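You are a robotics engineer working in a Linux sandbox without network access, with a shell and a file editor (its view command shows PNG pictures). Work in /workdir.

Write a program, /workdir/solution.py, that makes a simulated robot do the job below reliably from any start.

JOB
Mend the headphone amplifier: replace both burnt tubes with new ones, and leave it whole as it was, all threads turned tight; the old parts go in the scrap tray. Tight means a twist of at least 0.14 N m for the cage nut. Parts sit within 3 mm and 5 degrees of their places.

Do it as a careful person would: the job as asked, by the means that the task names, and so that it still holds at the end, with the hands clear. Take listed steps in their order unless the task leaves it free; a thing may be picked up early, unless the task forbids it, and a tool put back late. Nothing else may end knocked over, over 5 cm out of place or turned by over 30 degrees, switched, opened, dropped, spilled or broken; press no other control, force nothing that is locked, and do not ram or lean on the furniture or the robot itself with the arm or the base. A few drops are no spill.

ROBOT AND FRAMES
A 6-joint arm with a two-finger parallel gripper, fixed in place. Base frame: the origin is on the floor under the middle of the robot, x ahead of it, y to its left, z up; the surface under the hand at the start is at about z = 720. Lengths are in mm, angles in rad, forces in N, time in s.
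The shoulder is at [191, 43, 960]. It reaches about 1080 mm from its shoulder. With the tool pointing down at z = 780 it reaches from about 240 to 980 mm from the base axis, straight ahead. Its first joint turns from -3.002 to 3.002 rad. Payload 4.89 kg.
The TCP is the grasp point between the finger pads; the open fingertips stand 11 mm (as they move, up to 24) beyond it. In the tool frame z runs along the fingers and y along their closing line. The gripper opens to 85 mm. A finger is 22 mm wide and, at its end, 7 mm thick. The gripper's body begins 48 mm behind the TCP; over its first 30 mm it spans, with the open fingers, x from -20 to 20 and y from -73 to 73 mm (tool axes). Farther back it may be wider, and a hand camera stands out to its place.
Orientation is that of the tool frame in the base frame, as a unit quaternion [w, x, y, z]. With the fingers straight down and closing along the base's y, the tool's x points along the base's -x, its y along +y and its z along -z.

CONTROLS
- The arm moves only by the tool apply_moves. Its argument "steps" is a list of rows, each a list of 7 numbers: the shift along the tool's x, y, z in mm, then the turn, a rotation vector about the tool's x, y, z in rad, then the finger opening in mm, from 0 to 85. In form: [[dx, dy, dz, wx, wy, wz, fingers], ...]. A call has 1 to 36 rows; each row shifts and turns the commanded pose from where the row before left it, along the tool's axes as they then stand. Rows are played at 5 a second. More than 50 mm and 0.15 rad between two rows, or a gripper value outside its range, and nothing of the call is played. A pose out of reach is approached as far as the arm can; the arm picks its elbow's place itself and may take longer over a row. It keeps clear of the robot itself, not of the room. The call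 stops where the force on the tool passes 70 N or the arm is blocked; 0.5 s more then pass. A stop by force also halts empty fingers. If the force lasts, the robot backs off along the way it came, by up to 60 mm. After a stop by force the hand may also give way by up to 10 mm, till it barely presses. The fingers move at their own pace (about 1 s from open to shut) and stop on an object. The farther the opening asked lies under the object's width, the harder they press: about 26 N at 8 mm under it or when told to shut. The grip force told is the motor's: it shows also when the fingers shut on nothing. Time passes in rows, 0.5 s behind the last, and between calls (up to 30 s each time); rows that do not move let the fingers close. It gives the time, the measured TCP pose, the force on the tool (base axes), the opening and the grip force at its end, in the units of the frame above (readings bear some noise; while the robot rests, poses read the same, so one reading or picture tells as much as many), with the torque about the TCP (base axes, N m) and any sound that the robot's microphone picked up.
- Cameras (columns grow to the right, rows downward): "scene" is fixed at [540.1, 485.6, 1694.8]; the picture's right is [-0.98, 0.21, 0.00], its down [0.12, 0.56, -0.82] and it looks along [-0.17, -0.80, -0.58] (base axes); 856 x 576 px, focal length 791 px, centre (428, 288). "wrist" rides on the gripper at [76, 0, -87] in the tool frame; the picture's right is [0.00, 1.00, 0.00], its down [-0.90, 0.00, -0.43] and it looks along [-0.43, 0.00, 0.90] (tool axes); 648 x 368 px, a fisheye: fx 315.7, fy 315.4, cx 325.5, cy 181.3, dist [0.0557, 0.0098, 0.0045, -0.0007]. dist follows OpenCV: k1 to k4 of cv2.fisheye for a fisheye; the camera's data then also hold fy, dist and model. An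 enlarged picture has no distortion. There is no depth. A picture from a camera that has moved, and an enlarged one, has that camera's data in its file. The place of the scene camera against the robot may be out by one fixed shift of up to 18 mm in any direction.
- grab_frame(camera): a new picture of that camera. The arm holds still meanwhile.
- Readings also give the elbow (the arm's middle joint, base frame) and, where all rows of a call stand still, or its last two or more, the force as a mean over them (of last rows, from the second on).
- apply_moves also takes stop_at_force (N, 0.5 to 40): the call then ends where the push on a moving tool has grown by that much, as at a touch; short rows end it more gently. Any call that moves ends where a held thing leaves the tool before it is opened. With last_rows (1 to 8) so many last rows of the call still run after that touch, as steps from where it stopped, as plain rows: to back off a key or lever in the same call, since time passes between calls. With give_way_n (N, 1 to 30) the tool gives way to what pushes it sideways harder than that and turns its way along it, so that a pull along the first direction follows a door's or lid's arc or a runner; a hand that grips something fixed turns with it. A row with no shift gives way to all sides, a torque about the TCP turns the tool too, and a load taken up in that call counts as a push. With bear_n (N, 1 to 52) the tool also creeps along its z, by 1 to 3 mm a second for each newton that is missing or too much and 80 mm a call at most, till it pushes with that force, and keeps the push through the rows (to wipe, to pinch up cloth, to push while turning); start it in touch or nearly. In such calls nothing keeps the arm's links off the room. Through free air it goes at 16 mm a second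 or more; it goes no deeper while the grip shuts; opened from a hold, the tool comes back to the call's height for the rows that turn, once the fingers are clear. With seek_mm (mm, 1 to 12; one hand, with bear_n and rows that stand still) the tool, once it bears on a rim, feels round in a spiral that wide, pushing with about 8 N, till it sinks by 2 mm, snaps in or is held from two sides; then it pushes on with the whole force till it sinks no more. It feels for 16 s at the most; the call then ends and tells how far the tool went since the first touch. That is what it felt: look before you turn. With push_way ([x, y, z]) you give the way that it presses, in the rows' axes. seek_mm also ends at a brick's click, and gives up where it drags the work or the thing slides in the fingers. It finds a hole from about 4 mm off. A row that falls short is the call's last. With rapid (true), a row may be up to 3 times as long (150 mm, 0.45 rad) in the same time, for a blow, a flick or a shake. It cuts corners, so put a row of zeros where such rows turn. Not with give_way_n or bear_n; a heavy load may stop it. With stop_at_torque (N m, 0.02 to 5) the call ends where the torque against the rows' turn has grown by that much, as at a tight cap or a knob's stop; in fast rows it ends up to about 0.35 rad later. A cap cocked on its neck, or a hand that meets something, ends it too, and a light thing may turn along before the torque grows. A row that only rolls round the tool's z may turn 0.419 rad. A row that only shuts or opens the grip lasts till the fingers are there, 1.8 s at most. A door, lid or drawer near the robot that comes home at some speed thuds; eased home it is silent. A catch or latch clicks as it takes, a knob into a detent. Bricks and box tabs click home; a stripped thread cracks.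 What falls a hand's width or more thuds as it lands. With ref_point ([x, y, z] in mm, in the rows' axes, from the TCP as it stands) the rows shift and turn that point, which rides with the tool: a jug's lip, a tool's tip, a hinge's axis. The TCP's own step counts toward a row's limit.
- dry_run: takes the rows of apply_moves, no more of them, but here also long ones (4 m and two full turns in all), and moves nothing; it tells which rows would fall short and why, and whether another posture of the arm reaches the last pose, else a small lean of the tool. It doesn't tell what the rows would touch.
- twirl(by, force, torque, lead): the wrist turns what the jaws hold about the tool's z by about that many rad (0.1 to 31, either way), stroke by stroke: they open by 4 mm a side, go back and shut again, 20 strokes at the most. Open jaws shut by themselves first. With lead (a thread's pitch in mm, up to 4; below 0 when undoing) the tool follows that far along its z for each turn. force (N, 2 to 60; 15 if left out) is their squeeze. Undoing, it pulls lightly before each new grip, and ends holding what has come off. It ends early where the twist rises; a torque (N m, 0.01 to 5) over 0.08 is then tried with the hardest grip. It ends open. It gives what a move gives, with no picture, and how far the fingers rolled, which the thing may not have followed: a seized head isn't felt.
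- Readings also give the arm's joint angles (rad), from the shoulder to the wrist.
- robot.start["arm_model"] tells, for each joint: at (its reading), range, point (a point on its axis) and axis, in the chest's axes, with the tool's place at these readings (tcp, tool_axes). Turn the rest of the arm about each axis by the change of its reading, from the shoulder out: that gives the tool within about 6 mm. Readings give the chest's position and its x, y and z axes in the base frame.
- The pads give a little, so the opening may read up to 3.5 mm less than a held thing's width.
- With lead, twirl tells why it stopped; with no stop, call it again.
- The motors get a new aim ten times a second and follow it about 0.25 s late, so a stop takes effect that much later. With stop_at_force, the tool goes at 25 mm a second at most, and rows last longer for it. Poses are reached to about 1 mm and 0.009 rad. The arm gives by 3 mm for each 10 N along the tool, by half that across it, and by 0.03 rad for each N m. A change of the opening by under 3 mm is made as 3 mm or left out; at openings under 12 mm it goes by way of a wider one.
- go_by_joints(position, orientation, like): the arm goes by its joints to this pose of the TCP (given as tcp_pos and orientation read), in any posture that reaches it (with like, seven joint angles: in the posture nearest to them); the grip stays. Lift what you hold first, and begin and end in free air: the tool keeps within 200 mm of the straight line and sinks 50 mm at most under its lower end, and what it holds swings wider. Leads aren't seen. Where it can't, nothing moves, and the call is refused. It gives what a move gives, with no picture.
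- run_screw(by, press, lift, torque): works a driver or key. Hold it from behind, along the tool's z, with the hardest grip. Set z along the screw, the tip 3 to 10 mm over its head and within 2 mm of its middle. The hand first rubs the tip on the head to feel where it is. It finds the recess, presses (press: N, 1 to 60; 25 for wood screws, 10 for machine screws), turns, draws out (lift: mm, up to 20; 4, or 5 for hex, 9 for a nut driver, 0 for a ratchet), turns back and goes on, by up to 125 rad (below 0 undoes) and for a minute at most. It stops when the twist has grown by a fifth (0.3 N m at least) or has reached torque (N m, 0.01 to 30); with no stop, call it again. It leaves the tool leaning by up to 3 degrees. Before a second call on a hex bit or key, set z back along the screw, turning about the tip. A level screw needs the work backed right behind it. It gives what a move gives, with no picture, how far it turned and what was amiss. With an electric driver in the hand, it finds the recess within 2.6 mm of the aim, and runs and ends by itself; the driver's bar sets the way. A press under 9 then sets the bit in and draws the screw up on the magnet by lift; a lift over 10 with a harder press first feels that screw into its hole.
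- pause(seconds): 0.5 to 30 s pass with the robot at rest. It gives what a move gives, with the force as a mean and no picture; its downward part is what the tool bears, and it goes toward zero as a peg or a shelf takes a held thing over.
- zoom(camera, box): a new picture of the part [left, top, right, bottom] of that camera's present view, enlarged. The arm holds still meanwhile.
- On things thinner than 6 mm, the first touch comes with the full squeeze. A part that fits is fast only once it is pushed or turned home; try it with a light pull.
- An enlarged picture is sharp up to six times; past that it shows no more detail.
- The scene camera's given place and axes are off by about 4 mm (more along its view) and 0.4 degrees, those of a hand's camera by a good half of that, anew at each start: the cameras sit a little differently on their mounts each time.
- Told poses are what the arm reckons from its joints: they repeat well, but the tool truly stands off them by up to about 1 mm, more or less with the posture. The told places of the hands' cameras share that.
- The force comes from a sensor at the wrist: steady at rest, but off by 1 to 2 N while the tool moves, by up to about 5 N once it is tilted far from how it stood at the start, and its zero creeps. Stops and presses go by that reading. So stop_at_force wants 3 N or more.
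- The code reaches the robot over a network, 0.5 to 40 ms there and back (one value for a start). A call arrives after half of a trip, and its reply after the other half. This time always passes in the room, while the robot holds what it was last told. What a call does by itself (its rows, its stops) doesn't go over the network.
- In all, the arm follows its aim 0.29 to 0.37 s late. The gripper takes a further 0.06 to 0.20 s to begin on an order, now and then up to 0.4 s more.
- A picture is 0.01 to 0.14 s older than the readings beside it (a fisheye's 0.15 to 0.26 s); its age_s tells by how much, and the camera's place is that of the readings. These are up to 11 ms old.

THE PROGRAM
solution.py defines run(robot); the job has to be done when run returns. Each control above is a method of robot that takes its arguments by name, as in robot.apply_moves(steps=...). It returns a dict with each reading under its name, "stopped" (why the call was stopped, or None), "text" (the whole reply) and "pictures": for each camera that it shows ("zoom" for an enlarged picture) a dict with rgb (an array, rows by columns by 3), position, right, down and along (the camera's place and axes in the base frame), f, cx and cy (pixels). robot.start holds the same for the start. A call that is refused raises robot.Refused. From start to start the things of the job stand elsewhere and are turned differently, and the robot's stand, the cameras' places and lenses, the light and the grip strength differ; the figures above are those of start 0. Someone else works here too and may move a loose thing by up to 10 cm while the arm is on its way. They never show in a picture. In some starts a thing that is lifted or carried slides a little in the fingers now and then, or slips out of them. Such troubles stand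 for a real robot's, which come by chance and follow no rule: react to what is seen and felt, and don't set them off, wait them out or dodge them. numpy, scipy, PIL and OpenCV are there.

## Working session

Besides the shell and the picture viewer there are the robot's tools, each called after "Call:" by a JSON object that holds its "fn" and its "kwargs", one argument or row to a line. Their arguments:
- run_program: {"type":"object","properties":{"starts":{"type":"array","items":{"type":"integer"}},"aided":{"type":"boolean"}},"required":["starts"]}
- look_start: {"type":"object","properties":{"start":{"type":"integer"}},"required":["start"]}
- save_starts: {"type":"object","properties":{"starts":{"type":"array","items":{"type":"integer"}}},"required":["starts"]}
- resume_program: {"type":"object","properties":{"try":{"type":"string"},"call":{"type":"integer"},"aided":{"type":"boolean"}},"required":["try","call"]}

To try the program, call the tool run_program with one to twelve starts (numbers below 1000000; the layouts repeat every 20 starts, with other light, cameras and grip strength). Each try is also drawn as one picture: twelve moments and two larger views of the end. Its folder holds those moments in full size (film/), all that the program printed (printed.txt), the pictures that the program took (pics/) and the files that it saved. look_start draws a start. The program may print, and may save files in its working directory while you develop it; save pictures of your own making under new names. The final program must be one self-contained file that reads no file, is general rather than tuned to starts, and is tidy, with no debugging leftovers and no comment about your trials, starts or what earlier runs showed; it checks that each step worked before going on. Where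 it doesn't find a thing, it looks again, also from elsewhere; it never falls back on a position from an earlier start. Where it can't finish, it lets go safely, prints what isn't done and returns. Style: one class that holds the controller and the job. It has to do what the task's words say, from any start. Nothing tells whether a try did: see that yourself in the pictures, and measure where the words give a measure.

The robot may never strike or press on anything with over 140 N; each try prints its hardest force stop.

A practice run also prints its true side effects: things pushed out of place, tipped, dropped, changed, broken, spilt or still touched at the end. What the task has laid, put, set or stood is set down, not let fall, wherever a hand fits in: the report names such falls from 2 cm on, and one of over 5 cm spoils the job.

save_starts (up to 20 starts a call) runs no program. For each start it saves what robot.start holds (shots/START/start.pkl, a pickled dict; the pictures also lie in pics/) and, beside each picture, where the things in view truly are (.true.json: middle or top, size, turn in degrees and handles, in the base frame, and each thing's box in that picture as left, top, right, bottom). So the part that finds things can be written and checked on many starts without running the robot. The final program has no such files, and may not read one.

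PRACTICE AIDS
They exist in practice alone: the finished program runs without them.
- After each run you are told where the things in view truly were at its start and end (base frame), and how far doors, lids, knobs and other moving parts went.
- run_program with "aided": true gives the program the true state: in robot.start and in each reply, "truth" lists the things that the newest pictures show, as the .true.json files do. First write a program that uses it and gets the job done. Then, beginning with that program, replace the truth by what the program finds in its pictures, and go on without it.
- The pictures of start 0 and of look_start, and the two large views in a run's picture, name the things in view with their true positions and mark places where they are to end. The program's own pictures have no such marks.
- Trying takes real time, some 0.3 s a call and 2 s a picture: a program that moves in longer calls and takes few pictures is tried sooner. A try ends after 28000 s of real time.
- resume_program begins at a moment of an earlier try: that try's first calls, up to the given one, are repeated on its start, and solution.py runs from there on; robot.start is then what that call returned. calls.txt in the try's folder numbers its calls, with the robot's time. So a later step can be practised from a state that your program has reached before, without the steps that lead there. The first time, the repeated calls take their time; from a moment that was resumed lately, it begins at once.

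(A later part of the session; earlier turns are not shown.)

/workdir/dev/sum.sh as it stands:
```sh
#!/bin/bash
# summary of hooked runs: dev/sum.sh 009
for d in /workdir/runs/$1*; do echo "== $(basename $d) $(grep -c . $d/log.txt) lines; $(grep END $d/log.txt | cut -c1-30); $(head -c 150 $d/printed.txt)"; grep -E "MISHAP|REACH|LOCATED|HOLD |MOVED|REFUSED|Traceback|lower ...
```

Call:
{"fn": "run_program", "kwargs": {
  "starts": [40,41,42,43,44,45,46,47,48,49,50,51],
  "aided": true
}}

```text
start 40: the program ran to its end; ended at 858 s after 466 calls; force stops 0; side effects: none; picture: runs/017_start40/film.png
truly, at the start (base frame, mm): headphone amplifier middle [279.0, -534.0, 802.0], turned -152.0 degrees; tube cage middle [263.0, -504.0, 833.0], turned -152.0 degrees; new tube middle [167.0, -887.0, 770.0], turned -133.0 degrees; new tube middle [214.0, -932.0, 770.0], turned -133.0 degrees; cage nut middle [350.0, -457.0, 885.0], turned -152.0 degrees; cage nut middle [175.0, -550.0, 885.0], turned -152.0 degrees; burnt tube middle [291.0, -489.0, 807.0], turned -152.0 degrees; burnt tube middle [234.0, -519.0, 807.0], turned -152.0 degrees; scrap tray top [647.0, -540.0, 724.0], turned -126.0 degrees
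truly, at the end (base frame, mm): headphone amplifier middle [278.0, -533.0, 802.0], turned -152.0 degrees; tube cage middle [262.0, -504.0, 833.0], turned -152.0 degrees; cage nut middle [350.0, -457.0, 885.0], turned 168.0 degrees; cage nut middle [175.0, -550.0, 885.0], turned 146.0 degrees; burnt tube middle [621.0, -516.0, 764.0], turned -127.0 degrees; burnt tube middle [675.0, -560.0, 764.0], turned -75.0 degrees; scrap tray top [647.0, -540.0, 724.0], turned -126.0 degrees

start 41: the program ran to its end; ended at 894 s after 460 calls; force stops 0; side effects: none; picture: runs/017_start41/film.png
truly, at the start (base frame, mm): headphone amplifier middle [393.0, 425.0, 802.0], turned -37.0 degrees; tube retainer middle [373.0, 398.0, 848.0], turned -37.0 degrees; tube cage middle [373.0, 398.0, 833.0], turned -37.0 degrees; new tube middle [622.0, 384.0, 770.0], turned -41.0 degrees; new tube middle [665.0, 434.0, 770.0], turned -41.0 degrees; cage nut middle [294.0, 458.0, 885.0], turned -37.0 degrees; cage nut middle [452.0, 338.0, 885.0], turned -37.0 degrees; burnt tube middle [347.0, 418.0, 807.0], turned -37.0 degrees; burnt tube middle [398.0, 379.0, 807.0], turned -37.0 degrees; scrap tray top [294.0, 865.0, 724.0], turned -20.0 degrees; folded tour t-shirt middle [687.0, 205.0, 772.0], turned -45.0 degrees; folded tour t-shirt middle [683.0, 203.0, 751.0], turned -44.0 degrees
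truly, at the end (base frame, mm): headphone amplifier middle [393.0, 425.0, 802.0], turned -37.0 degrees; tube retainer middle [372.0, 398.0, 848.0], turned -37.0 degrees; tube cage middle [373.0, 399.0, 833.0], turned -37.0 degrees; new tube middle [347.0, 417.0, 807.0], turned 7.0 degrees; new tube middle [398.0, 379.0, 807.0], turned 53.0 degrees; cage nut middle [294.0, 458.0, 885.0], turned 59.0 degrees; cage nut middle [451.0, 338.0, 885.0], turned -52.0 degrees; burnt tube middle [283.0, 833.0, 764.0], turned -80.0 degrees; burnt tube middle [307.0, 896.0, 764.0], turned 70.0 degrees; scrap tray top [294.0, 865.0, 724.0], turned -20.0 degrees; tube stand middle [644.0, 409.0, 730.0], turned -41.0 degrees; folded tour t-shirt middle [687.0, 205.0, 772.0], turned -45.0 degrees; folded tour t-shirt middle [683.0, 203.0, 751.0], turned -44.0 degrees; folded tour t-shirt middle [688.0, 199.0, 730.0], turned -46.0 degrees

start 42: the program ran to its end; ended at 874 s after 456 calls; force stops 0; side effects: none; picture: runs/017_start42/film.png
truly, at the start (base frame, mm): headphone amplifier middle [655.0, 544.0, 802.0], turned -73.0 degrees; tube retainer middle [622.0, 534.0, 848.0], turned -73.0 degrees; tube cage middle [622.0, 534.0, 833.0], turned -73.0 degrees; new tube middle [836.0, 388.0, 770.0], turned -44.0 degrees; new tube middle [882.0, 436.0, 770.0], turned -44.0 degrees; cage nut middle [594.0, 629.0, 885.0], turned -73.0 degrees; cage nut middle [651.0, 440.0, 885.0], turned -73.0 degrees; burnt tube middle [613.0, 565.0, 807.0], turned -73.0 degrees; burnt tube middle [632.0, 504.0, 807.0], turned -73.0 degrees; scrap tray top [455.0, 840.0, 724.0], turned -44.0 degrees
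truly, at the end (base frame, mm): headphone amplifier middle [655.0, 544.0, 802.0], turned -73.0 degrees; tube retainer middle [623.0, 535.0, 848.0], turned -73.0 degrees; tube cage middle [623.0, 534.0, 833.0], turned -73.0 degrees; new tube middle [613.0, 565.0, 807.0], turned 62.0 degrees; new tube middle [632.0, 504.0, 807.0], turned -133.0 degrees; cage nut middle [594.0, 629.0, 885.0], turned 145.0 degrees; cage nut middle [651.0, 440.0, 885.0], turned 82.0 degrees; burnt tube middle [430.0, 813.0, 764.0], turned -46.0 degrees; burnt tube middle [492.0, 852.0, 764.0], turned 17.0 degrees; scrap tray top [455.0, 840.0, 724.0], turned -44.0 degrees; tube stand middle [859.0, 412.0, 730.0], turned -44.0 degrees; amplifier leaflet middle [850.0, 724.0, 853.0], turned -49.0 degrees; folded tour t-shirt middle [899.0, 205.0, 772.0], turned -45.0 degrees

start 43: the program ran to its end; ended at 991 s after 520 calls; force stops 0; side effects: none; picture: runs/017_start43/film.png
truly, at the start (base frame, mm): headphone amplifier middle [315.0, -528.0, 802.0], turned -129.0 degrees; tube retainer middle [289.0, -507.0, 848.0], turned -129.0 degrees; tube cage middle [289.0, -507.0, 833.0], turned -129.0 degrees; new tube middle [102.0, -548.0, 770.0], turned 162.0 degrees; new tube middle [81.0, -611.0, 770.0], turned 162.0 degrees; cage nut middle [351.0, -430.0, 885.0], turned -129.0 degrees; cage nut middle [227.0, -584.0, 885.0], turned -129.0 degrees; burnt tube middle [309.0, -482.0, 807.0], turned -129.0 degrees; burnt tube middle [269.0, -532.0, 807.0], turned -129.0 degrees; scrap tray top [597.0, -574.0, 724.0], turned -159.0 degrees; folded tour t-shirt middle [-91.0, -481.0, 772.0], turned -180.0 degrees; folded tour t-shirt middle [-90.0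, -477.0, 751.0], turned -179.0 degrees; tube stand middle [91.0, -579.0, 730.0], turned 162.0 degrees; folded tour t-shirt middle [-95.0, -477.0, 730.0], turned 179.0 degrees
truly, at the end (base frame, mm): headphone amplifier middle [315.0, -528.0, 802.0], turned -129.0 degrees; tube cage middle [289.0, -506.0, 833.0], turned -129.0 degrees; new tube middle [269.0, -531.0, 807.0], turned -174.0 degrees; new tube middle [309.0, -482.0, 807.0], turned 170.0 degrees; cage nut middle [351.0, -430.0, 885.0], turned -96.0 degrees; cage nut middle [227.0, -584.0, 885.0], turned -23.0 degrees; burnt tube middle [585.0, -540.0, 764.0], turned -99.0 degrees; burnt tube middle [609.0, -607.0, 764.0], turned -99.0 degrees; scrap tray top [597.0, -574.0, 724.0], turned -159.0 degrees; amplifier leaflet middle [300.0, -803.0, 853.0], turned -179.0 degrees; tube stand middle [92.0, -579.0, 730.0], turned 162.0 degrees; folded tour t-shirt middle [-91.0, -481.0, 772.0], turned -180.0 degrees

start 44: the program ran to its end; ended at 895 s after 481 calls; force stops 0; side effects: none; picture: runs/017_start44/film.png
truly, at the start (base frame, mm): headphone amplifier middle [334.0, 454.0, 802.0], turned -49.0 degrees; tube retainer middle [309.0, 431.0, 848.0], turned -49.0 degrees; tube cage middle [309.0, 431.0, 833.0], turned -49.0 degrees; new tube middle [732.0, 290.0, 770.0], turned -29.0 degrees; new tube middle [764.0, 348.0, 770.0], turned -29.0 degrees; cage nut middle [243.0, 506.0, 885.0], turned -49.0 degrees; cage nut middle [374.0, 357.0, 885.0], turned -49.0 degrees; burnt tube middle [287.0, 455.0, 807.0], turned -49.0 degrees; burnt tube middle [330.0, 407.0, 807.0], turned -49.0 degrees; scrap tray top [346.0, 737.0, 724.0], turned -25.0 degrees
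truly, at the end (base frame, mm): headphone amplifier middle [334.0, 454.0, 802.0], turned -49.0 degrees; tube retainer middle [309.0, 431.0, 848.0], turned -49.0 degrees; tube cage middle [308.0, 432.0, 833.0], turned -49.0 degrees; new tube middle [287.0, 455.0, 807.0], turned 56.0 degrees; new tube middle [329.0, 407.0, 807.0], turned 56.0 degrees; cage nut middle [243.0, 505.0, 885.0], turned -149.0 degrees; cage nut middle [374.0, 357.0, 885.0], turned 45.0 degrees; burnt tube middle [328.0, 706.0, 764.0], turned -25.0 degrees; burnt tube middle [358.0, 769.0, 764.0], turned -85.0 degrees; scrap tray top [346.0, 737.0, 724.0], turned -25.0 degrees

start 45: the program ran to its end; ended at 865 s after 485 calls; force stops 0; side effects: none; picture: runs/017_start45/film.png
truly, at the start (base frame, mm): headphone amplifier middle [500.0, -543.0, 802.0], turned -100.0 degrees; tube retainer middle [467.0, -537.0, 848.0], turned -100.0 degrees; tube cage middle [467.0, -537.0, 833.0], turned -100.0 degrees; new tube middle [341.0, -781.0, 770.0], turned -131.0 degrees; new tube middle [390.0, -824.0, 770.0], turned -131.0 degrees; cage nut middle [485.0, -440.0, 885.0], turned -100.0 degrees; cage nut middle [449.0, -635.0, 885.0], turned -100.0 degrees; burnt tube middle [473.0, -506.0, 807.0], turned -100.0 degrees; burnt tube middle [461.0, -569.0, 807.0], turned -100.0 degrees; scrap tray top [779.0, -380.0, 724.0], turned -137.0 degrees
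truly, at the end (base frame, mm): headphone amplifier middle [500.0, -543.0, 802.0], turned -101.0 degrees; tube cage middle [467.0, -538.0, 833.0], turned -101.0 degrees; new tube middle [472.0, -506.0, 807.0], turned -145.0 degrees; cage nut middle [484.0, -440.0, 885.0], turned 42.0 degrees; cage nut middle [448.0, -634.0, 885.0], turned 94.0 degrees; burnt tube middle [802.0, -406.0, 764.0], turned -77.0 degrees; burnt tube middle [753.0, -355.0, 764.0], turned -78.0 degrees; scrap tray top [779.0, -380.0, 724.0], turned -137.0 degrees; tube stand middle [365.0, -803.0, 730.0], turned -131.0 degrees; amplifier leaflet middle [701.0, -772.0, 853.0], turned -137.0 degrees

start 46: the program ran to its end; ended at 870 s after 474 calls; force stops 0; side effects: none; picture: runs/017_start46/film.png
truly, at the start (base frame, mm): headphone amplifier middle [613.0, 39.0, 802.0], turned -125.0 degrees; tube retainer middle [585.0, 59.0, 848.0], turned -125.0 degrees; tube cage middle [585.0, 59.0, 833.0], turned -125.0 degrees; new tube middle [761.0, -257.0, 770.0], turned -96.0 degrees; new tube middle [826.0, -264.0, 770.0], turned -96.0 degrees; cage nut middle [641.0, 140.0, 885.0], turned -125.0 degrees; cage nut middle [528.0, -23.0, 885.0], turned -125.0 degrees; burnt tube middle [603.0, 85.0, 807.0], turned -125.0 degrees; burnt tube middle [566.0, 32.0, 807.0], turned -125.0 degrees; scrap tray top [825.0, 329.0, 724.0], turned -66.0 degrees
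truly, at the end (base frame, mm): headphone amplifier middle [612.0, 39.0, 802.0], turned -125.0 degrees; tube retainer middle [584.0, 59.0, 848.0], turned -125.0 degrees; tube cage middle [584.0, 58.0, 833.0], turned -125.0 degrees; new tube middle [602.0, 85.0, 807.0], turned -49.0 degrees; new tube middle [566.0, 32.0, 807.0], turned -50.0 degrees; cage nut middle [641.0, 140.0, 885.0], turned -121.0 degrees; cage nut middle [528.0, -23.0, 885.0], turned 176.0 degrees; burnt tube middle [858.0, 342.0, 764.0], turned -96.0 degrees; burnt tube middle [795.0, 314.0, 764.0], turned -126.0 degrees; scrap tray top [825.0, 329.0, 724.0], turned -66.0 degrees

start 47: the program ran to its end; ended at 848 s after 468 calls; force stops 0; side effects: none; picture: runs/017_start47/film.png
truly, at the start (base frame, mm): headphone amplifier middle [578.0, 222.0, 802.0], turned -91.0 degrees; tube retainer middle [544.0, 223.0, 848.0], turned -91.0 degrees; tube cage middle [544.0, 223.0, 833.0], turned -91.0 degrees; new tube middle [765.0, 115.0, 770.0], turned -48.0 degrees; new tube middle [814.0, 159.0, 770.0], turned -48.0 degrees; retainer cap middle [544.0, 293.0, 860.0], turned -91.0 degrees; retainer cap middle [543.0, 153.0, 860.0], turned -91.0 degrees; cage nut middle [545.0, 322.0, 885.0], turned -91.0 degrees; cage nut middle [542.0, 124.0, 885.0], turned -91.0 degrees; burnt tube middle [544.0, 255.0, 807.0], turned -91.0 degrees; burnt tube middle [543.0, 191.0, 807.0], turned -91.0 degrees; scrap tray top [376.0, 572.0, 724.0], turned -67.0 degrees
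truly, at the end (base frame, mm): headphone amplifier middle [577.0, 222.0, 802.0], turned -91.0 degrees; tube retainer middle [544.0, 222.0, 848.0], turned -91.0 degrees; tube cage middle [544.0, 222.0, 833.0], turned -90.0 degrees; new tube middle [544.0, 254.0, 807.0], turned 0.0 degrees; new tube middle [543.0, 190.0, 807.0], turned -10.0 degrees; retainer cap middle [544.0, 292.0, 860.0], turned -91.0 degrees; retainer cap middle [543.0, 152.0, 860.0], turned -67.0 degrees; cage nut middle [544.0, 321.0, 885.0], turned -9.0 degrees; cage nut middle [542.0, 123.0, 885.0], turned 153.0 degrees; burnt tube middle [412.0, 581.0, 764.0], turned -68.0 degrees; burnt tube middle [345.0, 558.0, 764.0], turned -3.0 degrees; scrap tray top [376.0, 572.0, 724.0], turned -67.0 degrees; tube stand middle [790.0, 137.0, 730.0], turned -48.0 degrees; amplifier leaflet middle [736.0, 444.0, 853.0], turned -44.0 degrees; folded tour t-shirt middle [829.0, -78.0, 772.0], turned -45.0 degrees

start 48: the program ran to its end; ended at 855 s after 453 calls; force stops 0; side effects: none; picture: runs/017_start48/film.png
truly, at the start (base frame, mm): headphone amplifier middle [646.0, -102.0, 802.0], turned -87.0 degrees; tube cage middle [612.0, -103.0, 833.0], turned -87.0 degrees; new tube middle [791.0, -301.0, 770.0], turned -86.0 degrees; new tube middle [857.0, -297.0, 770.0], turned -86.0 degrees; cage nut middle [607.0, -4.0, 885.0], turned -87.0 degrees; cage nut middle [617.0, -202.0, 885.0], turned -87.0 degrees; burnt tube middle [611.0, -71.0, 807.0], turned -87.0 degrees; burnt tube middle [614.0, -135.0, 807.0], turned -87.0 degrees; scrap tray top [887.0, 286.0, 724.0], turned -111.0 degrees
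truly, at the end (base frame, mm): headphone amplifier middle [646.0, -102.0, 802.0], turned -87.0 degrees; tube cage middle [612.0, -104.0, 833.0], turned -87.0 degrees; new tube middle [614.0, -135.0, 807.0], turned -12.0 degrees; new tube middle [611.0, -71.0, 807.0], turned -12.0 degrees; cage nut middle [607.0, -4.0, 885.0], turned -99.0 degrees; cage nut middle [617.0, -202.0, 885.0], turned 70.0 degrees; burnt tube middle [856.0, 300.0, 764.0], turned -51.0 degrees; burnt tube middle [914.0, 257.0, 764.0], turned -21.0 degrees; scrap tray top [887.0, 286.0, 724.0], turned -111.0 degrees; tube stand middle [824.0, -299.0, 730.0], turned -87.0 degrees; folded tour t-shirt middle [731.0, -491.0, 772.0], turned -90.0 degrees; folded tour t-shirt middle [727.0, -489.0, 751.0], turned -89.0 degrees

start 49: the program ran to its end; ended at 855 s after 451 calls; force stops 0; side effects: none; picture: runs/017_start49/film.png
truly, at the start (base frame, mm): headphone amplifier middle [655.0, 285.0, 802.0], turned -27.0 degrees; tube retainer middle [640.0, 255.0, 848.0], turned -27.0 degrees; tube cage middle [640.0, 255.0, 833.0], turned -27.0 degrees; new tube middle [697.0, 38.0, 770.0], turned -92.0 degrees; new tube middle [763.0, 35.0, 770.0], turned -92.0 degrees; cage nut middle [552.0, 300.0, 885.0], turned -27.0 degrees; cage nut middle [728.0, 210.0, 885.0], turned -27.0 degrees; burnt tube middle [612.0, 269.0, 807.0], turned -27.0 degrees; burnt tube middle [669.0, 240.0, 807.0], turned -27.0 degrees; scrap tray top [788.0, 604.0, 724.0], turned -112.0 degrees; folded tour t-shirt middle [631.0, -141.0, 772.0], turned -90.0 degrees; folded tour t-shirt middle [627.0, -139.0, 751.0], turned -89.0 degrees; folded tour t-shirt middle [627.0,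 -145.0, 730.0], turned -91.0 degrees; tube stand middle [730.0, 37.0, 730.0], turned -92.0 degrees
truly, at the end (base frame, mm): headphone amplifier middle [655.0, 285.0, 802.0], turned -27.0 degrees; tube cage middle [640.0, 255.0, 833.0], turned -27.0 degrees; new tube middle [611.0, 269.0, 807.0], turned -72.0 degrees; new tube middle [668.0, 240.0, 807.0], turned -88.0 degrees; cage nut middle [552.0, 300.0, 885.0], turned 174.0 degrees; cage nut middle [728.0, 210.0, 885.0], turned 111.0 degrees; burnt tube middle [754.0, 614.0, 764.0], turned -143.0 degrees; burnt tube middle [825.0, 566.0, 764.0], turned -22.0 degrees; scrap tray top [788.0, 604.0, 724.0], turned -112.0 degrees; amplifier leaflet middle [933.0, 234.0, 853.0], turned -93.0 degrees; tube stand middle [730.0, 37.0, 730.0], turned -92.0 degrees

start 50: the program ran to its end; ended at 900 s after 474 calls; force stops 0; side effects: none; picture: runs/017_start50/film.png
truly, at the start (base frame, mm): headphone amplifier middle [508.0, 599.0, 802.0], turned -41.0 degrees; tube retainer middle [486.0, 573.0, 848.0], turned -41.0 degrees; tube cage middle [486.0, 573.0, 833.0], turned -41.0 degrees; new tube middle [712.0, 411.0, 770.0], turned -35.0 degrees; new tube middle [750.0, 465.0, 770.0], turned -35.0 degrees; cage nut middle [411.0, 638.0, 885.0], turned -41.0 degrees; cage nut middle [561.0, 508.0, 885.0], turned -41.0 degrees; burnt tube middle [461.0, 594.0, 807.0], turned -41.0 degrees; burnt tube middle [510.0, 552.0, 807.0], turned -41.0 degrees; scrap tray top [338.0, 896.0, 724.0], turned -54.0 degrees
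truly, at the end (base frame, mm): headphone amplifier middle [508.0, 599.0, 802.0], turned -41.0 degrees; tube cage middle [486.0, 573.0, 833.0], turned -41.0 degrees; new tube middle [510.0, 552.0, 807.0], turned -12.0 degrees; new tube middle [461.0, 594.0, 807.0], turned -102.0 degrees; cage nut middle [411.0, 637.0, 885.0], turned -20.0 degrees; cage nut middle [561.0, 508.0, 885.0], turned -125.0 degrees; burnt tube middle [310.0, 875.0, 764.0], turned -25.0 degrees; burnt tube middle [377.0, 901.0, 764.0], turned 37.0 degrees; scrap tray top [338.0, 896.0, 724.0], turned -54.0 degrees; tube stand middle [731.0, 438.0, 730.0], turned -35.0 degrees; amplifier leaflet middle [704.0, 778.0, 853.0], turned -42.0 degrees

start 51: the program ran to its end; ended at 888 s after 465 calls; force stops 0; side effects: none; picture: runs/017_start51/film.png
truly, at the start (base frame, mm): headphone amplifier middle [831.0, -93.0, 802.0], turned -126.0 degrees; tube retainer middle [803.0, -73.0, 848.0], turned -126.0 degrees; tube cage middle [803.0, -73.0, 833.0], turned -126.0 degrees; new tube middle [849.0, -299.0, 770.0], turned -86.0 degrees; new tube middle [915.0, -294.0, 770.0], turned -86.0 degrees; cage nut middle [861.0, 7.0, 885.0], turned -126.0 degrees; cage nut middle [745.0, -153.0, 885.0], turned -126.0 degrees; burnt tube middle [822.0, -47.0, 807.0], turned -126.0 degrees; burnt tube middle [784.0, -99.0, 807.0], turned -126.0 degrees; scrap tray top [919.0, 240.0, 724.0], turned -83.0 degrees
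truly, at the end (base frame, mm): headphone amplifier middle [830.0, -93.0, 802.0], turned -126.0 degrees; tube retainer middle [803.0, -73.0, 848.0], turned -126.0 degrees; tube cage middle [803.0, -73.0, 833.0], turned -126.0 degrees; new tube middle [822.0, -47.0, 807.0], turned -6.0 degrees; new tube middle [784.0, -99.0, 807.0], turned 144.0 degrees; cage nut middle [861.0, 7.0, 885.0], turned -46.0 degrees; cage nut middle [745.0, -153.0, 885.0], turned 135.0 degrees; burnt tube middle [883.0, 235.0, 764.0], turned -113.0 degrees; burnt tube middle [950.0, 243.0, 764.0], turned 7.0 degrees; scrap tray top [919.0, 240.0, 724.0], turned -83.0 degrees; tube stand middle [882.0, -297.0, 730.0], turned -86.0 degrees; amplifier leaflet middle [1107.0, -93.0, 853.0], turned -88.0 degrees; folded tour t-shirt middle [781.0, -491.0, 772.0], turned -90.0 degrees
```

```bash
cd /workdir; dev/sum.sh 017 | head -120; tail -5 /tmp/mon.txt; ls; wc -l dev/main.py
```

```text
== 017_start40 820 lines;  466  857.6 END real 1785.2479; 
== 017_start41 817 lines;  460  893.9 END real 1849.0537; 
== 017_start42 811 lines;  456  873.8 END real 1746.3784; 
== 017_start43 906 lines;  520  990.9 END real 2064.9529; 
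 206 390.3 MOVED amplifier leaflet [295.0, -804.0, 853.0] [297.0, -802.0, 853.0] -180.0
 285 539.9 MOVED amplifier leaflet [297.0, -802.0, 853.0] [300.0, -803.0, 853.0] -179.0
 291 550.4 MISHAP the retainer slipped out of the fingers
 301 567.6 LOCATED retainer [ 279.47 -570.52 771.3 ] (279.4 -570.5 767.3 y-138.1 t0.9) amp [56.52 32.08 51.3 ]
 301 567.6 HOLD [70. 0. 1.] [0. 0.25] 43 lean 0.25 cost 2311
 322 629.7 LOCATED retainer [ 3.3 -767.66 723.8 ] (3.3 -767.6 719.8 y75.2 t0.3) amp [383.06 -60.13 3.8 ] ([1.0
== 017_start44 873 lines;  481  895.1 END real 1873.3104; 
 3 3.6 < confirm False
 5 7.7 < confirm False
 408 751.8 MISHAP the cage nut is not where it should be
 412 760.7 < confirm False
== 017_start45 865 lines;  485  865.1 END real 1827.0298; 
 295 533.4 MISHAP the cap is not where it should be
 299 541.9 < confirm False
== 017_start46 832 lines;  474  870.4 END real 1801.5930; 
== 017_start47 866 lines;  468  848.3 END real 1808.4503; 
 332 600.2 < confirm False
 334 603.4 < confirm False
 336 606.1 < confirm False
 336 606.1 < confirm False
 338 610.4 < confirm False
 338 610.4 < confirm False
 338 610.4 MISHAP the amplifier was not found
== 017_start48 808 lines;  453  855.2 END real 1877.1716; 
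== 017_start49 804 lines;  451  855.3 END real 1894.1945; 
== 017_start50 858 lines;  474  899.5 END real 1896.2241; 
 310 586.2 MISHAP the cap is not where it should be
 314 595.3 < confirm False
== 017_start51 850 lines;  465  887.8 END real 1877.0439; 
 286 555.8 MISHAP the cap is not where it should be
 290 564.8 < confirm False
19:14:10 3581
19:14:20 3587
19:14:30 3587
19:14:40 3587
19:14:50 3587
__pycache__
dev
pics
runs
shots
solution.py
start0
1391 dev/main.py
```

```bash
cd /workdir; sed -n 1,420p dev/main.py
```

```text
"""Mends the headphone amplifier: takes it apart, swaps both tubes and builds it up again.

Things are found with the hand camera by fitting their known shapes to colours and edges.
Poses are 4x4 matrices in the base frame, in mm and rad; a thing's origin is the middle of its foot.
"""
import itertools
from types import SimpleNamespace

import cv2
import numpy as np
from scipy.optimize import differential_evolution, least_squares
from scipy.spatial.transform import Rotation

TABLE = 720.0
UP = np.array([0.0, 0.0, 1.0])
DOWN = np.diag([-1.0, 1.0, -1.0, 1.0])  # the tool pointing down, closing along y

# The arm: first joint's axis, shoulder height, length and the wrist's offsets.
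BASE = np.array([60.0, 0.0])
SHOULDER, ARM, WRIST_SIDE, WRIST_BACK, WRIST = 960.0, 816.0, 133.7, 100.0, 242.0
SWEEP, ROLL = 1.89, 2.93  # how far the first joint turns clear of the robot's body, and how far the wrist rolls

LEAN, PLAY = 1.1, 14.0  # the hand's greatest lean; how much wider than a part the jaws open to let it go

PITCH = 1.0  # of the studs' thread
FLATS, CORNERS, FACE = 20.4, 22.1, np.pi / 4  # the octagonal nut: its widths, and the turn from flat to flat
TWIST, ENOUGH = 0.24, 0.175  # N m to which the nuts are turned, or at which the jaws may slip; 0.14 is tight
CLUTTER, TALL = TABLE + 140, TABLE + 280  # assumed tops of things of unknown shape: at their edges, and at most
CELL, CORNER, CELLS = 5.0, np.array([-300.0, -1150.0]), (460, 290)  # the map of the table

# Colours against the table's green: log of red/green, of blue/green and of brightness; middle and width.
COLOURS = {
    "green": ((0.0, 0.0, -0.25), (0.11, 0.1, 1.2)),
    "dark": ((0.2, 0.15, -1.2), (0.15, 0.15, 0.85)),
    "metal": ((0.19, 0.13, 0.15), (0.12, 0.12, 0.85)),
    "cream": ((0.21, 0.07, 0.2), (0.11, 0.13, 0.7)),
    "brown": ((0.48, -0.05, -0.45), (0.2, 0.14, 0.8)),
    "red": ((1.0, 0.06, -1.0), (0.45, 0.22, 1.5)),
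    "wood": ((0.35, -0.13, -0.05), (0.15, 0.16, 0.7)),
}


# ---------------------------------------------------------------- poses

def pose(shift=(0, 0, 0), turn=(0, 0, 0)):
    matrix = np.eye(4)
    matrix[:3, :3] = Rotation.from_rotvec(turn).as_matrix()
    matrix[:3, 3] = shift
    return matrix


def level(x=0.0, y=0.0, z=0.0, yaw=0.0):
    return pose((x, y, z), (0, 0, yaw))


def raised(matrix, height):
    return pose(height * UP) @ matrix


def inverse(matrix):
    return np.linalg.inv(matrix)


def apply(matrix, points):
    return np.asarray(points, float) @ matrix[:3, :3].T + matrix[:3, 3]


def turn_of(matrix):
    return Rotation.from_matrix(matrix[:3, :3]).as_rotvec()


def yaw_of(matrix):
    return np.arctan2(-matrix[0, 1], matrix[1, 1])


def apart(one, other):
    """The level distance between two poses."""
    return np.linalg.norm(one[:2, 3] - other[:2, 3])


def shift_between(one, other):
    """How far two level poses differ, a turn counted at 100 mm from the middle."""
    return max(apart(one, other), 100 * abs(wrap(yaw_of(one) - yaw_of(other))))


def wrap(angle):
    return (angle + np.pi) % (2 * np.pi) - np.pi


def unit(vectors):
    return vectors / (np.linalg.norm(vectors, axis=-1, keepdims=True) + 1e-9)


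def turns(count):
    return np.arange(count) * 2 * np.pi / count


# ---------------------------------------------------------------- the arm

def posture(tool):
    """How the arm holds a tool pose: the tool's lean and yaw, the wrist's roll and joints, and the reach to spare."""
    lean = unit(np.cross(-UP, tool[:3, 2])) * np.arccos(np.clip(-tool[2, 2], -1, 1))
    wrist, shoulder = tool[:3, 3] - WRIST * tool[:3, 2], np.array([*BASE, SHOULDER])
    x, y = wrist[:2] - BASE
    out = np.sqrt(max(x * x + y * y - WRIST_SIDE ** 2, 1))
    bearing = np.arctan2(y, x) - np.arctan2(WRIST_SIDE, out)
    side = np.array([-np.sin(bearing), np.cos(bearing), 0])
    back = unit(np.cross(side, tool[:3, 2]))
    joints = np.cumsum([wrist, WRIST_BACK * back, -WRIST_SIDE * side], axis=0)
    roll = -np.arctan2(back @ tool[:3, 1], back @ tool[:3, 0])
    yaw = bearing - roll + wrap(yaw_of(pose(turn=-lean) @ tool) - bearing + roll)
    spare = min(ARM - np.linalg.norm(joints[2] - shoulder), out - 260)
    return SimpleNamespace(lean=lean, bearing=bearing, yaw=yaw, roll=roll, joints=joints, spare=spare)


def within_reach(tool):
    """The pose, drawn towards the base if it lies too far out, and round it if it lies too far back."""
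    inward = pose((*5 * unit(BASE - tool[:2, 3]), 0))
    while posture(tool).spare < 12 and np.linalg.norm(tool[:2, 3] - BASE) > 500:
        tool = inward @ tool
    bearing = posture(tool).bearing
    return level(*BASE, 0, np.clip(bearing, -SWEEP, SWEEP) - bearing) @ level(*-BASE) @ tool


def swing(start, end, step):
    """Poses from start to end, round the base, eased in and out, and with the wrist's roll kept in range."""
    def coordinates(tool):
        (x, y), arm = tool[:2, 3] - BASE, posture(tool)
        return np.r_[np.arctan2(y, x), np.hypot(x, y), tool[2, 3], arm.yaw, arm.lean]

    first, change = coordinates(start), coordinates(end) - coordinates(start)
    length = np.linalg.norm(change[:3] * [first[1] + max(change[1], 0), 1, 1])
    need = max(length / step, np.linalg.norm(np.r_[change[3:]]) / 0.135)
    if need < 0.002:
        return []
    count = int(np.ceil(need + 1.6)) if need > 0.1 else 1
    pace = np.minimum(1, 0.4 * np.minimum(np.arange(1, count + 1), np.arange(count, 0, -1)))
    return [pose((*BASE + radius * np.array([np.cos(angle), np.sin(angle)]), z), lean) @ level(yaw=yaw) @ DOWN
            for angle, radius, z, yaw, *lean in first + np.outer(np.cumsum(pace) / pace.sum(), change)]


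def outlook(bearing, radius, z):
    """A tool pose from which the camera looks down and outward."""
    return within_reach(level(*BASE, z, bearing) @ level(radius) @ DOWN)


# ---------------------------------------------------------------- shapes

def line(start, end, step=3.0):
    """Edge samples, one to a row: the point and its tangent."""
    start, end = np.array(start, float), np.array(end, float)
    count = max(2, int(np.linalg.norm(end - start) / step))
    points = start + (np.arange(count)[:, None] + 0.5) / count * (end - start)
    return np.c_[points, np.tile(unit(end - start), (count, 1))]


def ring(radius, z, x=0.0, y=0.0, count=40):
    cos, sin, zero = np.cos(turns(count)), np.sin(turns(count)), np.zeros(count)
    return np.c_[x + radius * cos, y + radius * sin, z + zero, -sin, cos, zero]


def frame(half_x, half_y, z, x=0.0, y=0.0, corner=0.5, step=3.0):
    a, b = half_x - corner, half_y - corner
    return np.vstack([line((x - a, y + s * half_y, z), (x + a, y + s * half_y, z), step) for s in (-1, 1)]
                     + [line((x + s * half_x, y - b, z), (x + s * half_x, y + b, z), step) for s in (-1, 1)])


def box(half_x, half_y, low, high, x=0.0, y=0.0):
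    return x, y, half_x, half_y, low, high, False


def rod(radius, low, high, x=0.0, y=0.0):
    return x, y, radius, radius, low, high, True


def patch(colour, z, xs, ys):
    """Coloured spots, the same on both sides of x = 0."""
    return [(x, y, z, colour) for x in sorted({*xs, *(-x for x in xs)}) for y in ys]


def wreath(colour, z, radius, count=8):
    return [(x, y, z, colour) for x, y in ring(radius, z, count=count)[:, :2]]


def shape(edges, solids=(), rods=(), domes=(), spots=()):
    """Fixed edges, solids that hide and obstruct, rods and domes seen by their outline, and coloured spots."""
    return SimpleNamespace(edges=np.vstack(edges), solids=list(solids), rods=list(rods), domes=list(domes),
                           spots=list(spots))


def shifted(form, x, y, z):
    def moved(solids):
        return [(s[0] + x, s[1] + y, s[2], s[3], s[4] + z, s[5] + z, s[6]) for s in solids]
    return shape([form.edges + [x, y, z, 0, 0, 0]], moved(form.solids), moved(form.rods),
                 spots=[(u + x, v + y, w + z, colour) for u, v, w, colour in form.spots])


def joined(forms):
    """One shape out of several, the first standing on the table, with the spots that show from above."""
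    solids = [solid for form in forms for solid in form.solids]
    spots = forms[0].spots + [spot for form in forms[1:] for spot in form.spots if spot[3] != "green"]
    covered = hidden(5000 * UP, np.array([spot[:3] for spot in spots], float), [(solids, np.eye(4), -2.0)])
    return shape([form.edges for form in forms], solids, [one for form in forms for one in form.rods],
                 forms[0].domes, list(itertools.compress(spots, ~covered)))


SIDES = (-1, 1)
STUD, PIN, SOCKET = 99.0, 70.0, 32.0  # along the amplifier's x; its y runs to the back
SOCKET_RIM = shape([ring(16.5, 57), ring(10.1, 57)], [rod(16.5, 45, 57)])
PIN_TIP = shape([ring(2.8, 141.2, count=24)], [rod(2.8, 124, 141.2), rod(4.8, 45, 124)], [rod(2.8, 134, 141)])
STUD_TIP = shape([ring(1.9, 164, count=16), ring(5.4, 153.2, count=20)], [rod(3, 153, 163.3), rod(5.4, 45, 153.2)],
                 [rod(3, 157, 163)])
CHASSIS = shape(
    [frame(119.7, 79.9, 44.6, y=34.1, corner=4)]
    + [line((s * 131.7, -42, 46), (s * 131.7, 110, 46)) for s in SIDES]
    + [frame(31.4, 24.1, z, s * 77.7, 81.2, corner=5) for s in SIDES for z in (47, 96.4)]
    + [ring(12.7, 89.2, s * 18, 83.9) for s in SIDES],
    [box(119.7, 79.9, 0, 44.6, y=34.1)] + [box(6, 82, 0, 44.6, s * 125.7, 34) for s in SIDES]
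    + [box(31.4, 24.1, 45, 96.4, s * 77.7, 81.2) for s in SIDES] + [rod(12.7, 45, 89.2, s * 18, 83.9) for s in SIDES],
    spots=patch("cream", 45, (0, 55, 108), (-40, -24)) + patch("cream", 45, (0, 55), (26,))
    + patch("dark", 96, (55, 100), (66, 97)) + patch("metal", 89, (18,), (84,)) + patch("brown", 46, (126,), (-35, 30))
    + patch("green", 45, (152,), (-30, 40, 110)) + patch("green", 45, (0, 100), (-80,)))
AMPLIFIER = [CHASSIS] + [shifted(form, s * x, 0, 0) for s in SIDES
                         for form, x in ((SOCKET_RIM, SOCKET), (PIN_TIP, PIN), (STUD_TIP, STUD))]
CAGE = shape(
    [frame(114, 34, 110)] + [ring(3.6, 110, s * STUD, count=16) for s in SIDES]
    + [line((s * x, -23, 110), (s * x, 23, 110), 5) for s in SIDES for slot in range(44, 77, 8)
       for x in (slot - 1.5, slot + 1.5)],
    [box(114, 34, 0, 110), box(24, 7, 110, 132)],
    spots=patch("dark", 110, (0, 35, 75, 109), (-28, 28)) + patch("brown", 132, (0, 9, 18), (0,))
    + patch("green", 110, (0, 70), (-48, 48)) + patch("green", 110, (128,), (-15, 15)))
CAGE_TOPPLED = shape(
    [frame(114, 34, 110), frame(114, 34, 106), frame(24, 7, 132)]
    + [line((s * 24, y, 110), (s * 24, y, 132)) for s in SIDES for y in (-7, 7)]
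    + [line((-114, -34, z), (114, -34, z)) for z in (0, 9.5)]
    + [line((s * 114, -34, z), (s * 114, 34, z)) for s in SIDES for z in (0, 9.5)],
    [box(114, 34, 106, 110), box(24, 7, 110, 132)],
    [rod(1.3, 10, 104, x, -31.6) for x in np.linspace(-111.6, 111.6, 19)],
    spots=patch("dark", 108, (0, 35, 75, 109), (-28, 28)) + patch("dark", 4, (0, 35, 75, 109), (-32,))
    + patch("brown", 123, (0, 9, 18), (0,)) + patch("green", -14, (0, 70), (-32,)) + patch("green", 55, (130,), (-32,)))
NUT = shape([ring(11.1, 15), ring(3.3, 15, count=20), ring(11, 4.8)], [rod(11, 4.8, 15), rod(6, 0, 4.8)],
            [rod(11, 5.5, 14)], spots=wreath("metal", 15, 7.5) + wreath("green", 15, 18))
CAP = shape([ring(7.95, 15), ring(8, 0.7)], [rod(8, 0, 14.5)], [rod(8, 1, 13)],
            spots=wreath("metal", 15, 4.5, 6) + [(0, 0, 15, "metal")] + wreath("green", 11, 15))
RETAINER = shape(
    [frame(82, 17, 8)] + [ring(r, 8, s * x) for s in SIDES for r, x in ((3.5, PIN), (9.8, SOCKET))],
    [box(82, 17, 0, 8)],
    spots=patch("red", 8, (0, 16, 50, 77), (-11, 11)) + patch("green", 8, (0, 60), (-27, 27))
    + patch("green", 8, (92,), (-8, 8)))
RETAINER_TOPPLED = shape([RETAINER.edges, frame(82, 17, 0)], RETAINER.solids, spots=RETAINER.spots)
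TUBE = shape([ring(4.2, 80, count=20), ring(9.25, 75.8), ring(16, 10), ring(16, 24.8)],
             [rod(9.5, 0, 10), rod(16, 10, 24.8), rod(14.4, 24.8, 66), rod(9.2, 66, 75.8)],
             [rod(16, 10, 24.8), rod(14.4, 29, 60)], [(14.7, 65.2, 62, 74)])
STAND = shape([frame(24, 60, 20)] + [ring(10.6, 20, y=s * 33, count=24) for s in SIDES], [box(24, 60, 0, 20)],
              spots=patch("wood", 20, (19,), (-54, -15, 0, 15, 54)) + patch("wood", 20, (0,), (0,))
              + patch("green", 20, (36,), (-45, 0, 45)) + patch("green", 20, (14,), (-74, 74)))
TRAY = shape([frame(54.7, 84.4, 27, corner=12), frame(52.2, 81.7, 27.5, corner=12)],
             [box(55, 85, 0, 4)] + [box(2, 85, 0, 27, x=s * 53) for s in SIDES]
             + [box(55, 2, 0, 27, y=s * 83) for s in SIDES],
             spots=patch("red", 27, (0, 46), (-76, -38, 0, 38, 76)) + patch("green", 14, (74,), (-60, 0, 60))
             + patch("green", 14, (30,), (-106, 106)))


def finger_reach(gap):
    """How far the fingertips stand beyond the TCP."""
    return np.sqrt(57.06 ** 2 - (gap / 2 - 5) ** 2) - 32.3


def gripper(gap):
    """Fingers, links and palm as solids in the tool frame."""
    tip, inner = finger_reach(gap), gap / 2
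    solids = [box(20, 45, -80, -48)]
    for side in SIDES:
        solids += [box(11, 3.8, tip - 38, tip, y=side * (inner + 3.8)),
                   box(8, 4, tip - 38, tip - 6, y=side * (inner + 11)),
                   box(14, 9, tip - 38, tip - 24, y=side * (inner + 12)),
                   box(14, 14, tip - 55, tip - 38, y=side * (inner + 17)),
                   box(20, 16 + inner / 4, -62, tip - 44, y=side * (28 + inner * 0.45))]
    return solids


WRIST_AND_CAMERA = [rod(44, -300, -80), box(32, 24, -115, -72, x=70)]


def points_in(solids, step=9.0):
    """Points that fill the solids."""
    found = []
    for x, y, half_x, half_y, low, high, is_round in solids:
        spans = (-half_x, half_x), (-half_y, half_y), (low, high)
        points = np.array(list(itertools.product(*(np.linspace(a, b, min(2 + int((b - a) / step), 7))
                                                   for a, b in spans))))
        if is_round:
            points[:, :2] *= half_x / np.maximum(np.hypot(points[:, :1], points[:, 1:2]), half_x)
        found.append(points + [x, y, 0])
    return np.vstack(found)


def clearance(points, solid):
    """How near the points come to a solid, or to the space under it."""
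    x, y, half_x, half_y, _, high, is_round = solid
    across = np.abs(points[:, :2] - (x, y))
    beside = np.hypot(*across.T) - half_x if is_round else (across - (half_x, half_y)).max(1)
    return np.maximum(beside, points[:, 2] - high).min()


def outline(form, eye):
    """The edge samples of a shape as seen from a point given in its own frame."""
    found = [form.edges]
    for x, y, radius, _, low, high, _ in form.rods:
        distance = np.hypot(eye[0] - x, eye[1] - y)
        if distance > 1.2 * radius:
            for side in SIDES:
                angle = np.arctan2(eye[1] - y, eye[0] - x) + side * np.arccos(radius / distance)
                u, v = x + radius * np.cos(angle), y + radius * np.sin(angle)
                found.append(line((u, v, low), (u, v, high), max(1.2, (high - low) / 10)))
    for radius, z, low, high in form.domes:
        sight = eye - z * UP
        distance = np.linalg.norm(sight)
        across = unit(np.cross(sight, [0.01, 1, 0.01]))
        axes = np.array([across, np.cross(sight / distance, across), sight / distance])
        rim = ring(radius * np.sqrt(1 - (radius / distance) ** 2), radius ** 2 / distance, count=56)
        rim = np.c_[rim[:, :3] @ axes + z * UP, rim[:, 3:] @ axes]
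        found.append(rim[(rim[:, 2] >= low) & (rim[:, 2] <= high)])
    return np.vstack(found)


def hidden(eye, points, bodies):
    """Which points lie behind or in the bodies, (solids, pose, growth) each, seen from the eye."""
    result = np.zeros(len(points), bool)
    for solids, place, grow in bodies:
        back = inverse(place)
        start = apply(back, eye)
        rays = apply(back, points) - start + 1e-9
        for x, y, half_x, half_y, low, high, is_round in solids:
            one = (np.array([x - half_x, y - half_y, low]) - grow - start) / rays
            two = (np.array([x + half_x, y + half_y, high]) + grow - start) / rays
            enter, leave = np.minimum(one, two).max(1), np.maximum(one, two).min(1)
            if is_round:
                offset = start[:2] - (x, y)
                a, b = (rays[:, :2] ** 2).sum(1), rays[:, :2] @ offset
                root = np.sqrt(np.maximum(b * b - a * (offset @ offset - (half_x + grow) ** 2), 0))
                enter, leave = np.maximum(enter, (-b - root) / a), np.minimum(leave, (-b + root) / a)
            result |= (enter < leave) & (enter < 1) & (leave > 0)
    return result


# ---------------------------------------------------------------- pictures

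def table_green(picture):
    """The colour of the table top, which is the white balance for all other colours."""
    rgb = np.asarray(picture["rgb"], float)[::3, ::3].reshape(-1, 3)
    red, green, blue = rgb.T
    top = (green > 1.08 * red) & (green > blue) & (green > 45)
    return np.median(rgb[top], 0) if top.sum() > 500 else None


def make_view(picture, mount, green):
    """A picture with its camera's pose and model, its colours and their gradients."""
    told = np.eye(4)
    axes = np.array([picture["right"], picture["down"], picture["along"]], float).T
    told[:3, :3], told[:3, 3] = Rotation.from_matrix(axes).as_matrix(), picture["position"]
    rgb = np.asarray(picture["rgb"], np.float32)
    soft = cv2.GaussianBlur(np.log(rgb + 25), (0, 0), 1.0)
    tone = np.log((cv2.GaussianBlur(rgb, (0, 0), 0.8) + 8) / (green + 8)).astype(np.float32)
    return SimpleNamespace(camera=told @ mount, dist=picture.get("dist"), size=np.array(rgb.shape[1::-1]), bodies=[],
                           focal=np.array([picture["f"], picture.get("fy", picture["f"])]),
                           centre=np.array([picture["cx"], picture["cy"]]) - 0.5,
                           tone=tone @ np.float32([[1, 0, 0], [-1, -1, 1], [0, 1, 0]]),
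                           gx=cv2.Sobel(soft, -1, 1, 0, scale=1 / 8), gy=cv2.Sobel(soft, -1, 0, 1, scale=1 / 8))


def among(view, bodies):
    """The view, with these bodies hiding things as well."""
    return SimpleNamespace(**{**vars(view), "bodies": view.bodies + bodies})


def project(view, points, camera=None):
    camera = view.camera if camera is None else camera
    local = (points - camera[:3, 3]) @ camera[:3, :3]
    if view.dist is None:
        flat = local[..., :2] / np.maximum(local[..., 2:], 1e-3)
    else:
        radius = np.linalg.norm(local[..., :2], axis=-1, keepdims=True) + 1e-9
        angle = np.minimum(np.arctan2(radius, local[..., 2:]), 1.5)
        flat = local[..., :2] / radius * angle * np.polyval([*view.dist[::-1], 1], angle ** 2)
    return flat * view.focal + view.centre


def in_picture(view, pixels):
    return ((pixels >= 3) & (pixels < view.size - 4)).all(-1)


def sample(image, pixels):
    pixels = np.clip(pixels, -1e4, 1e4).astype(np.float32)
    return cv2.remap(image, pixels[..., 0], pixels[..., 1], cv2.INTER_LINEAR)


def on_map(chart, points):
    """What a map of the table holds under the points."""
    columns, rows = np.moveaxis(np.rint((points[..., :2] - CORNER) / CELL).astype(int), -1, 0)
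    return chart[np.clip(rows, 0, CELLS[0] - 1), np.clip(columns, 0, CELLS[1] - 1)]


def depth_in(region):
    """How far each cell of a map lies inside a region."""
    return CELL * cv2.distanceTransform(region, cv2.DIST_L2, 3)


def likeness(tones, colour):
    middle, width = COLOURS[colour]
    return np.exp(-(((tones - np.float32(middle)) / np.float32(width)) ** 2).sum(-1) ** 2)


def unhidden(view, bodies):
    """A mask of the picture outside the outlines of the bodies."""
    clear = np.pad(np.ones(view.size[::-1] - 6, np.uint8), 3)
    for solids, place, grow in bodies:
        for solid in solids:
            grown = np.add(solid[:6], [0, 0, grow + 1, grow + 1, -grow, grow])
            corners = project(view, apply(place, points_in([(*grown, solid[6])], 15)))
```

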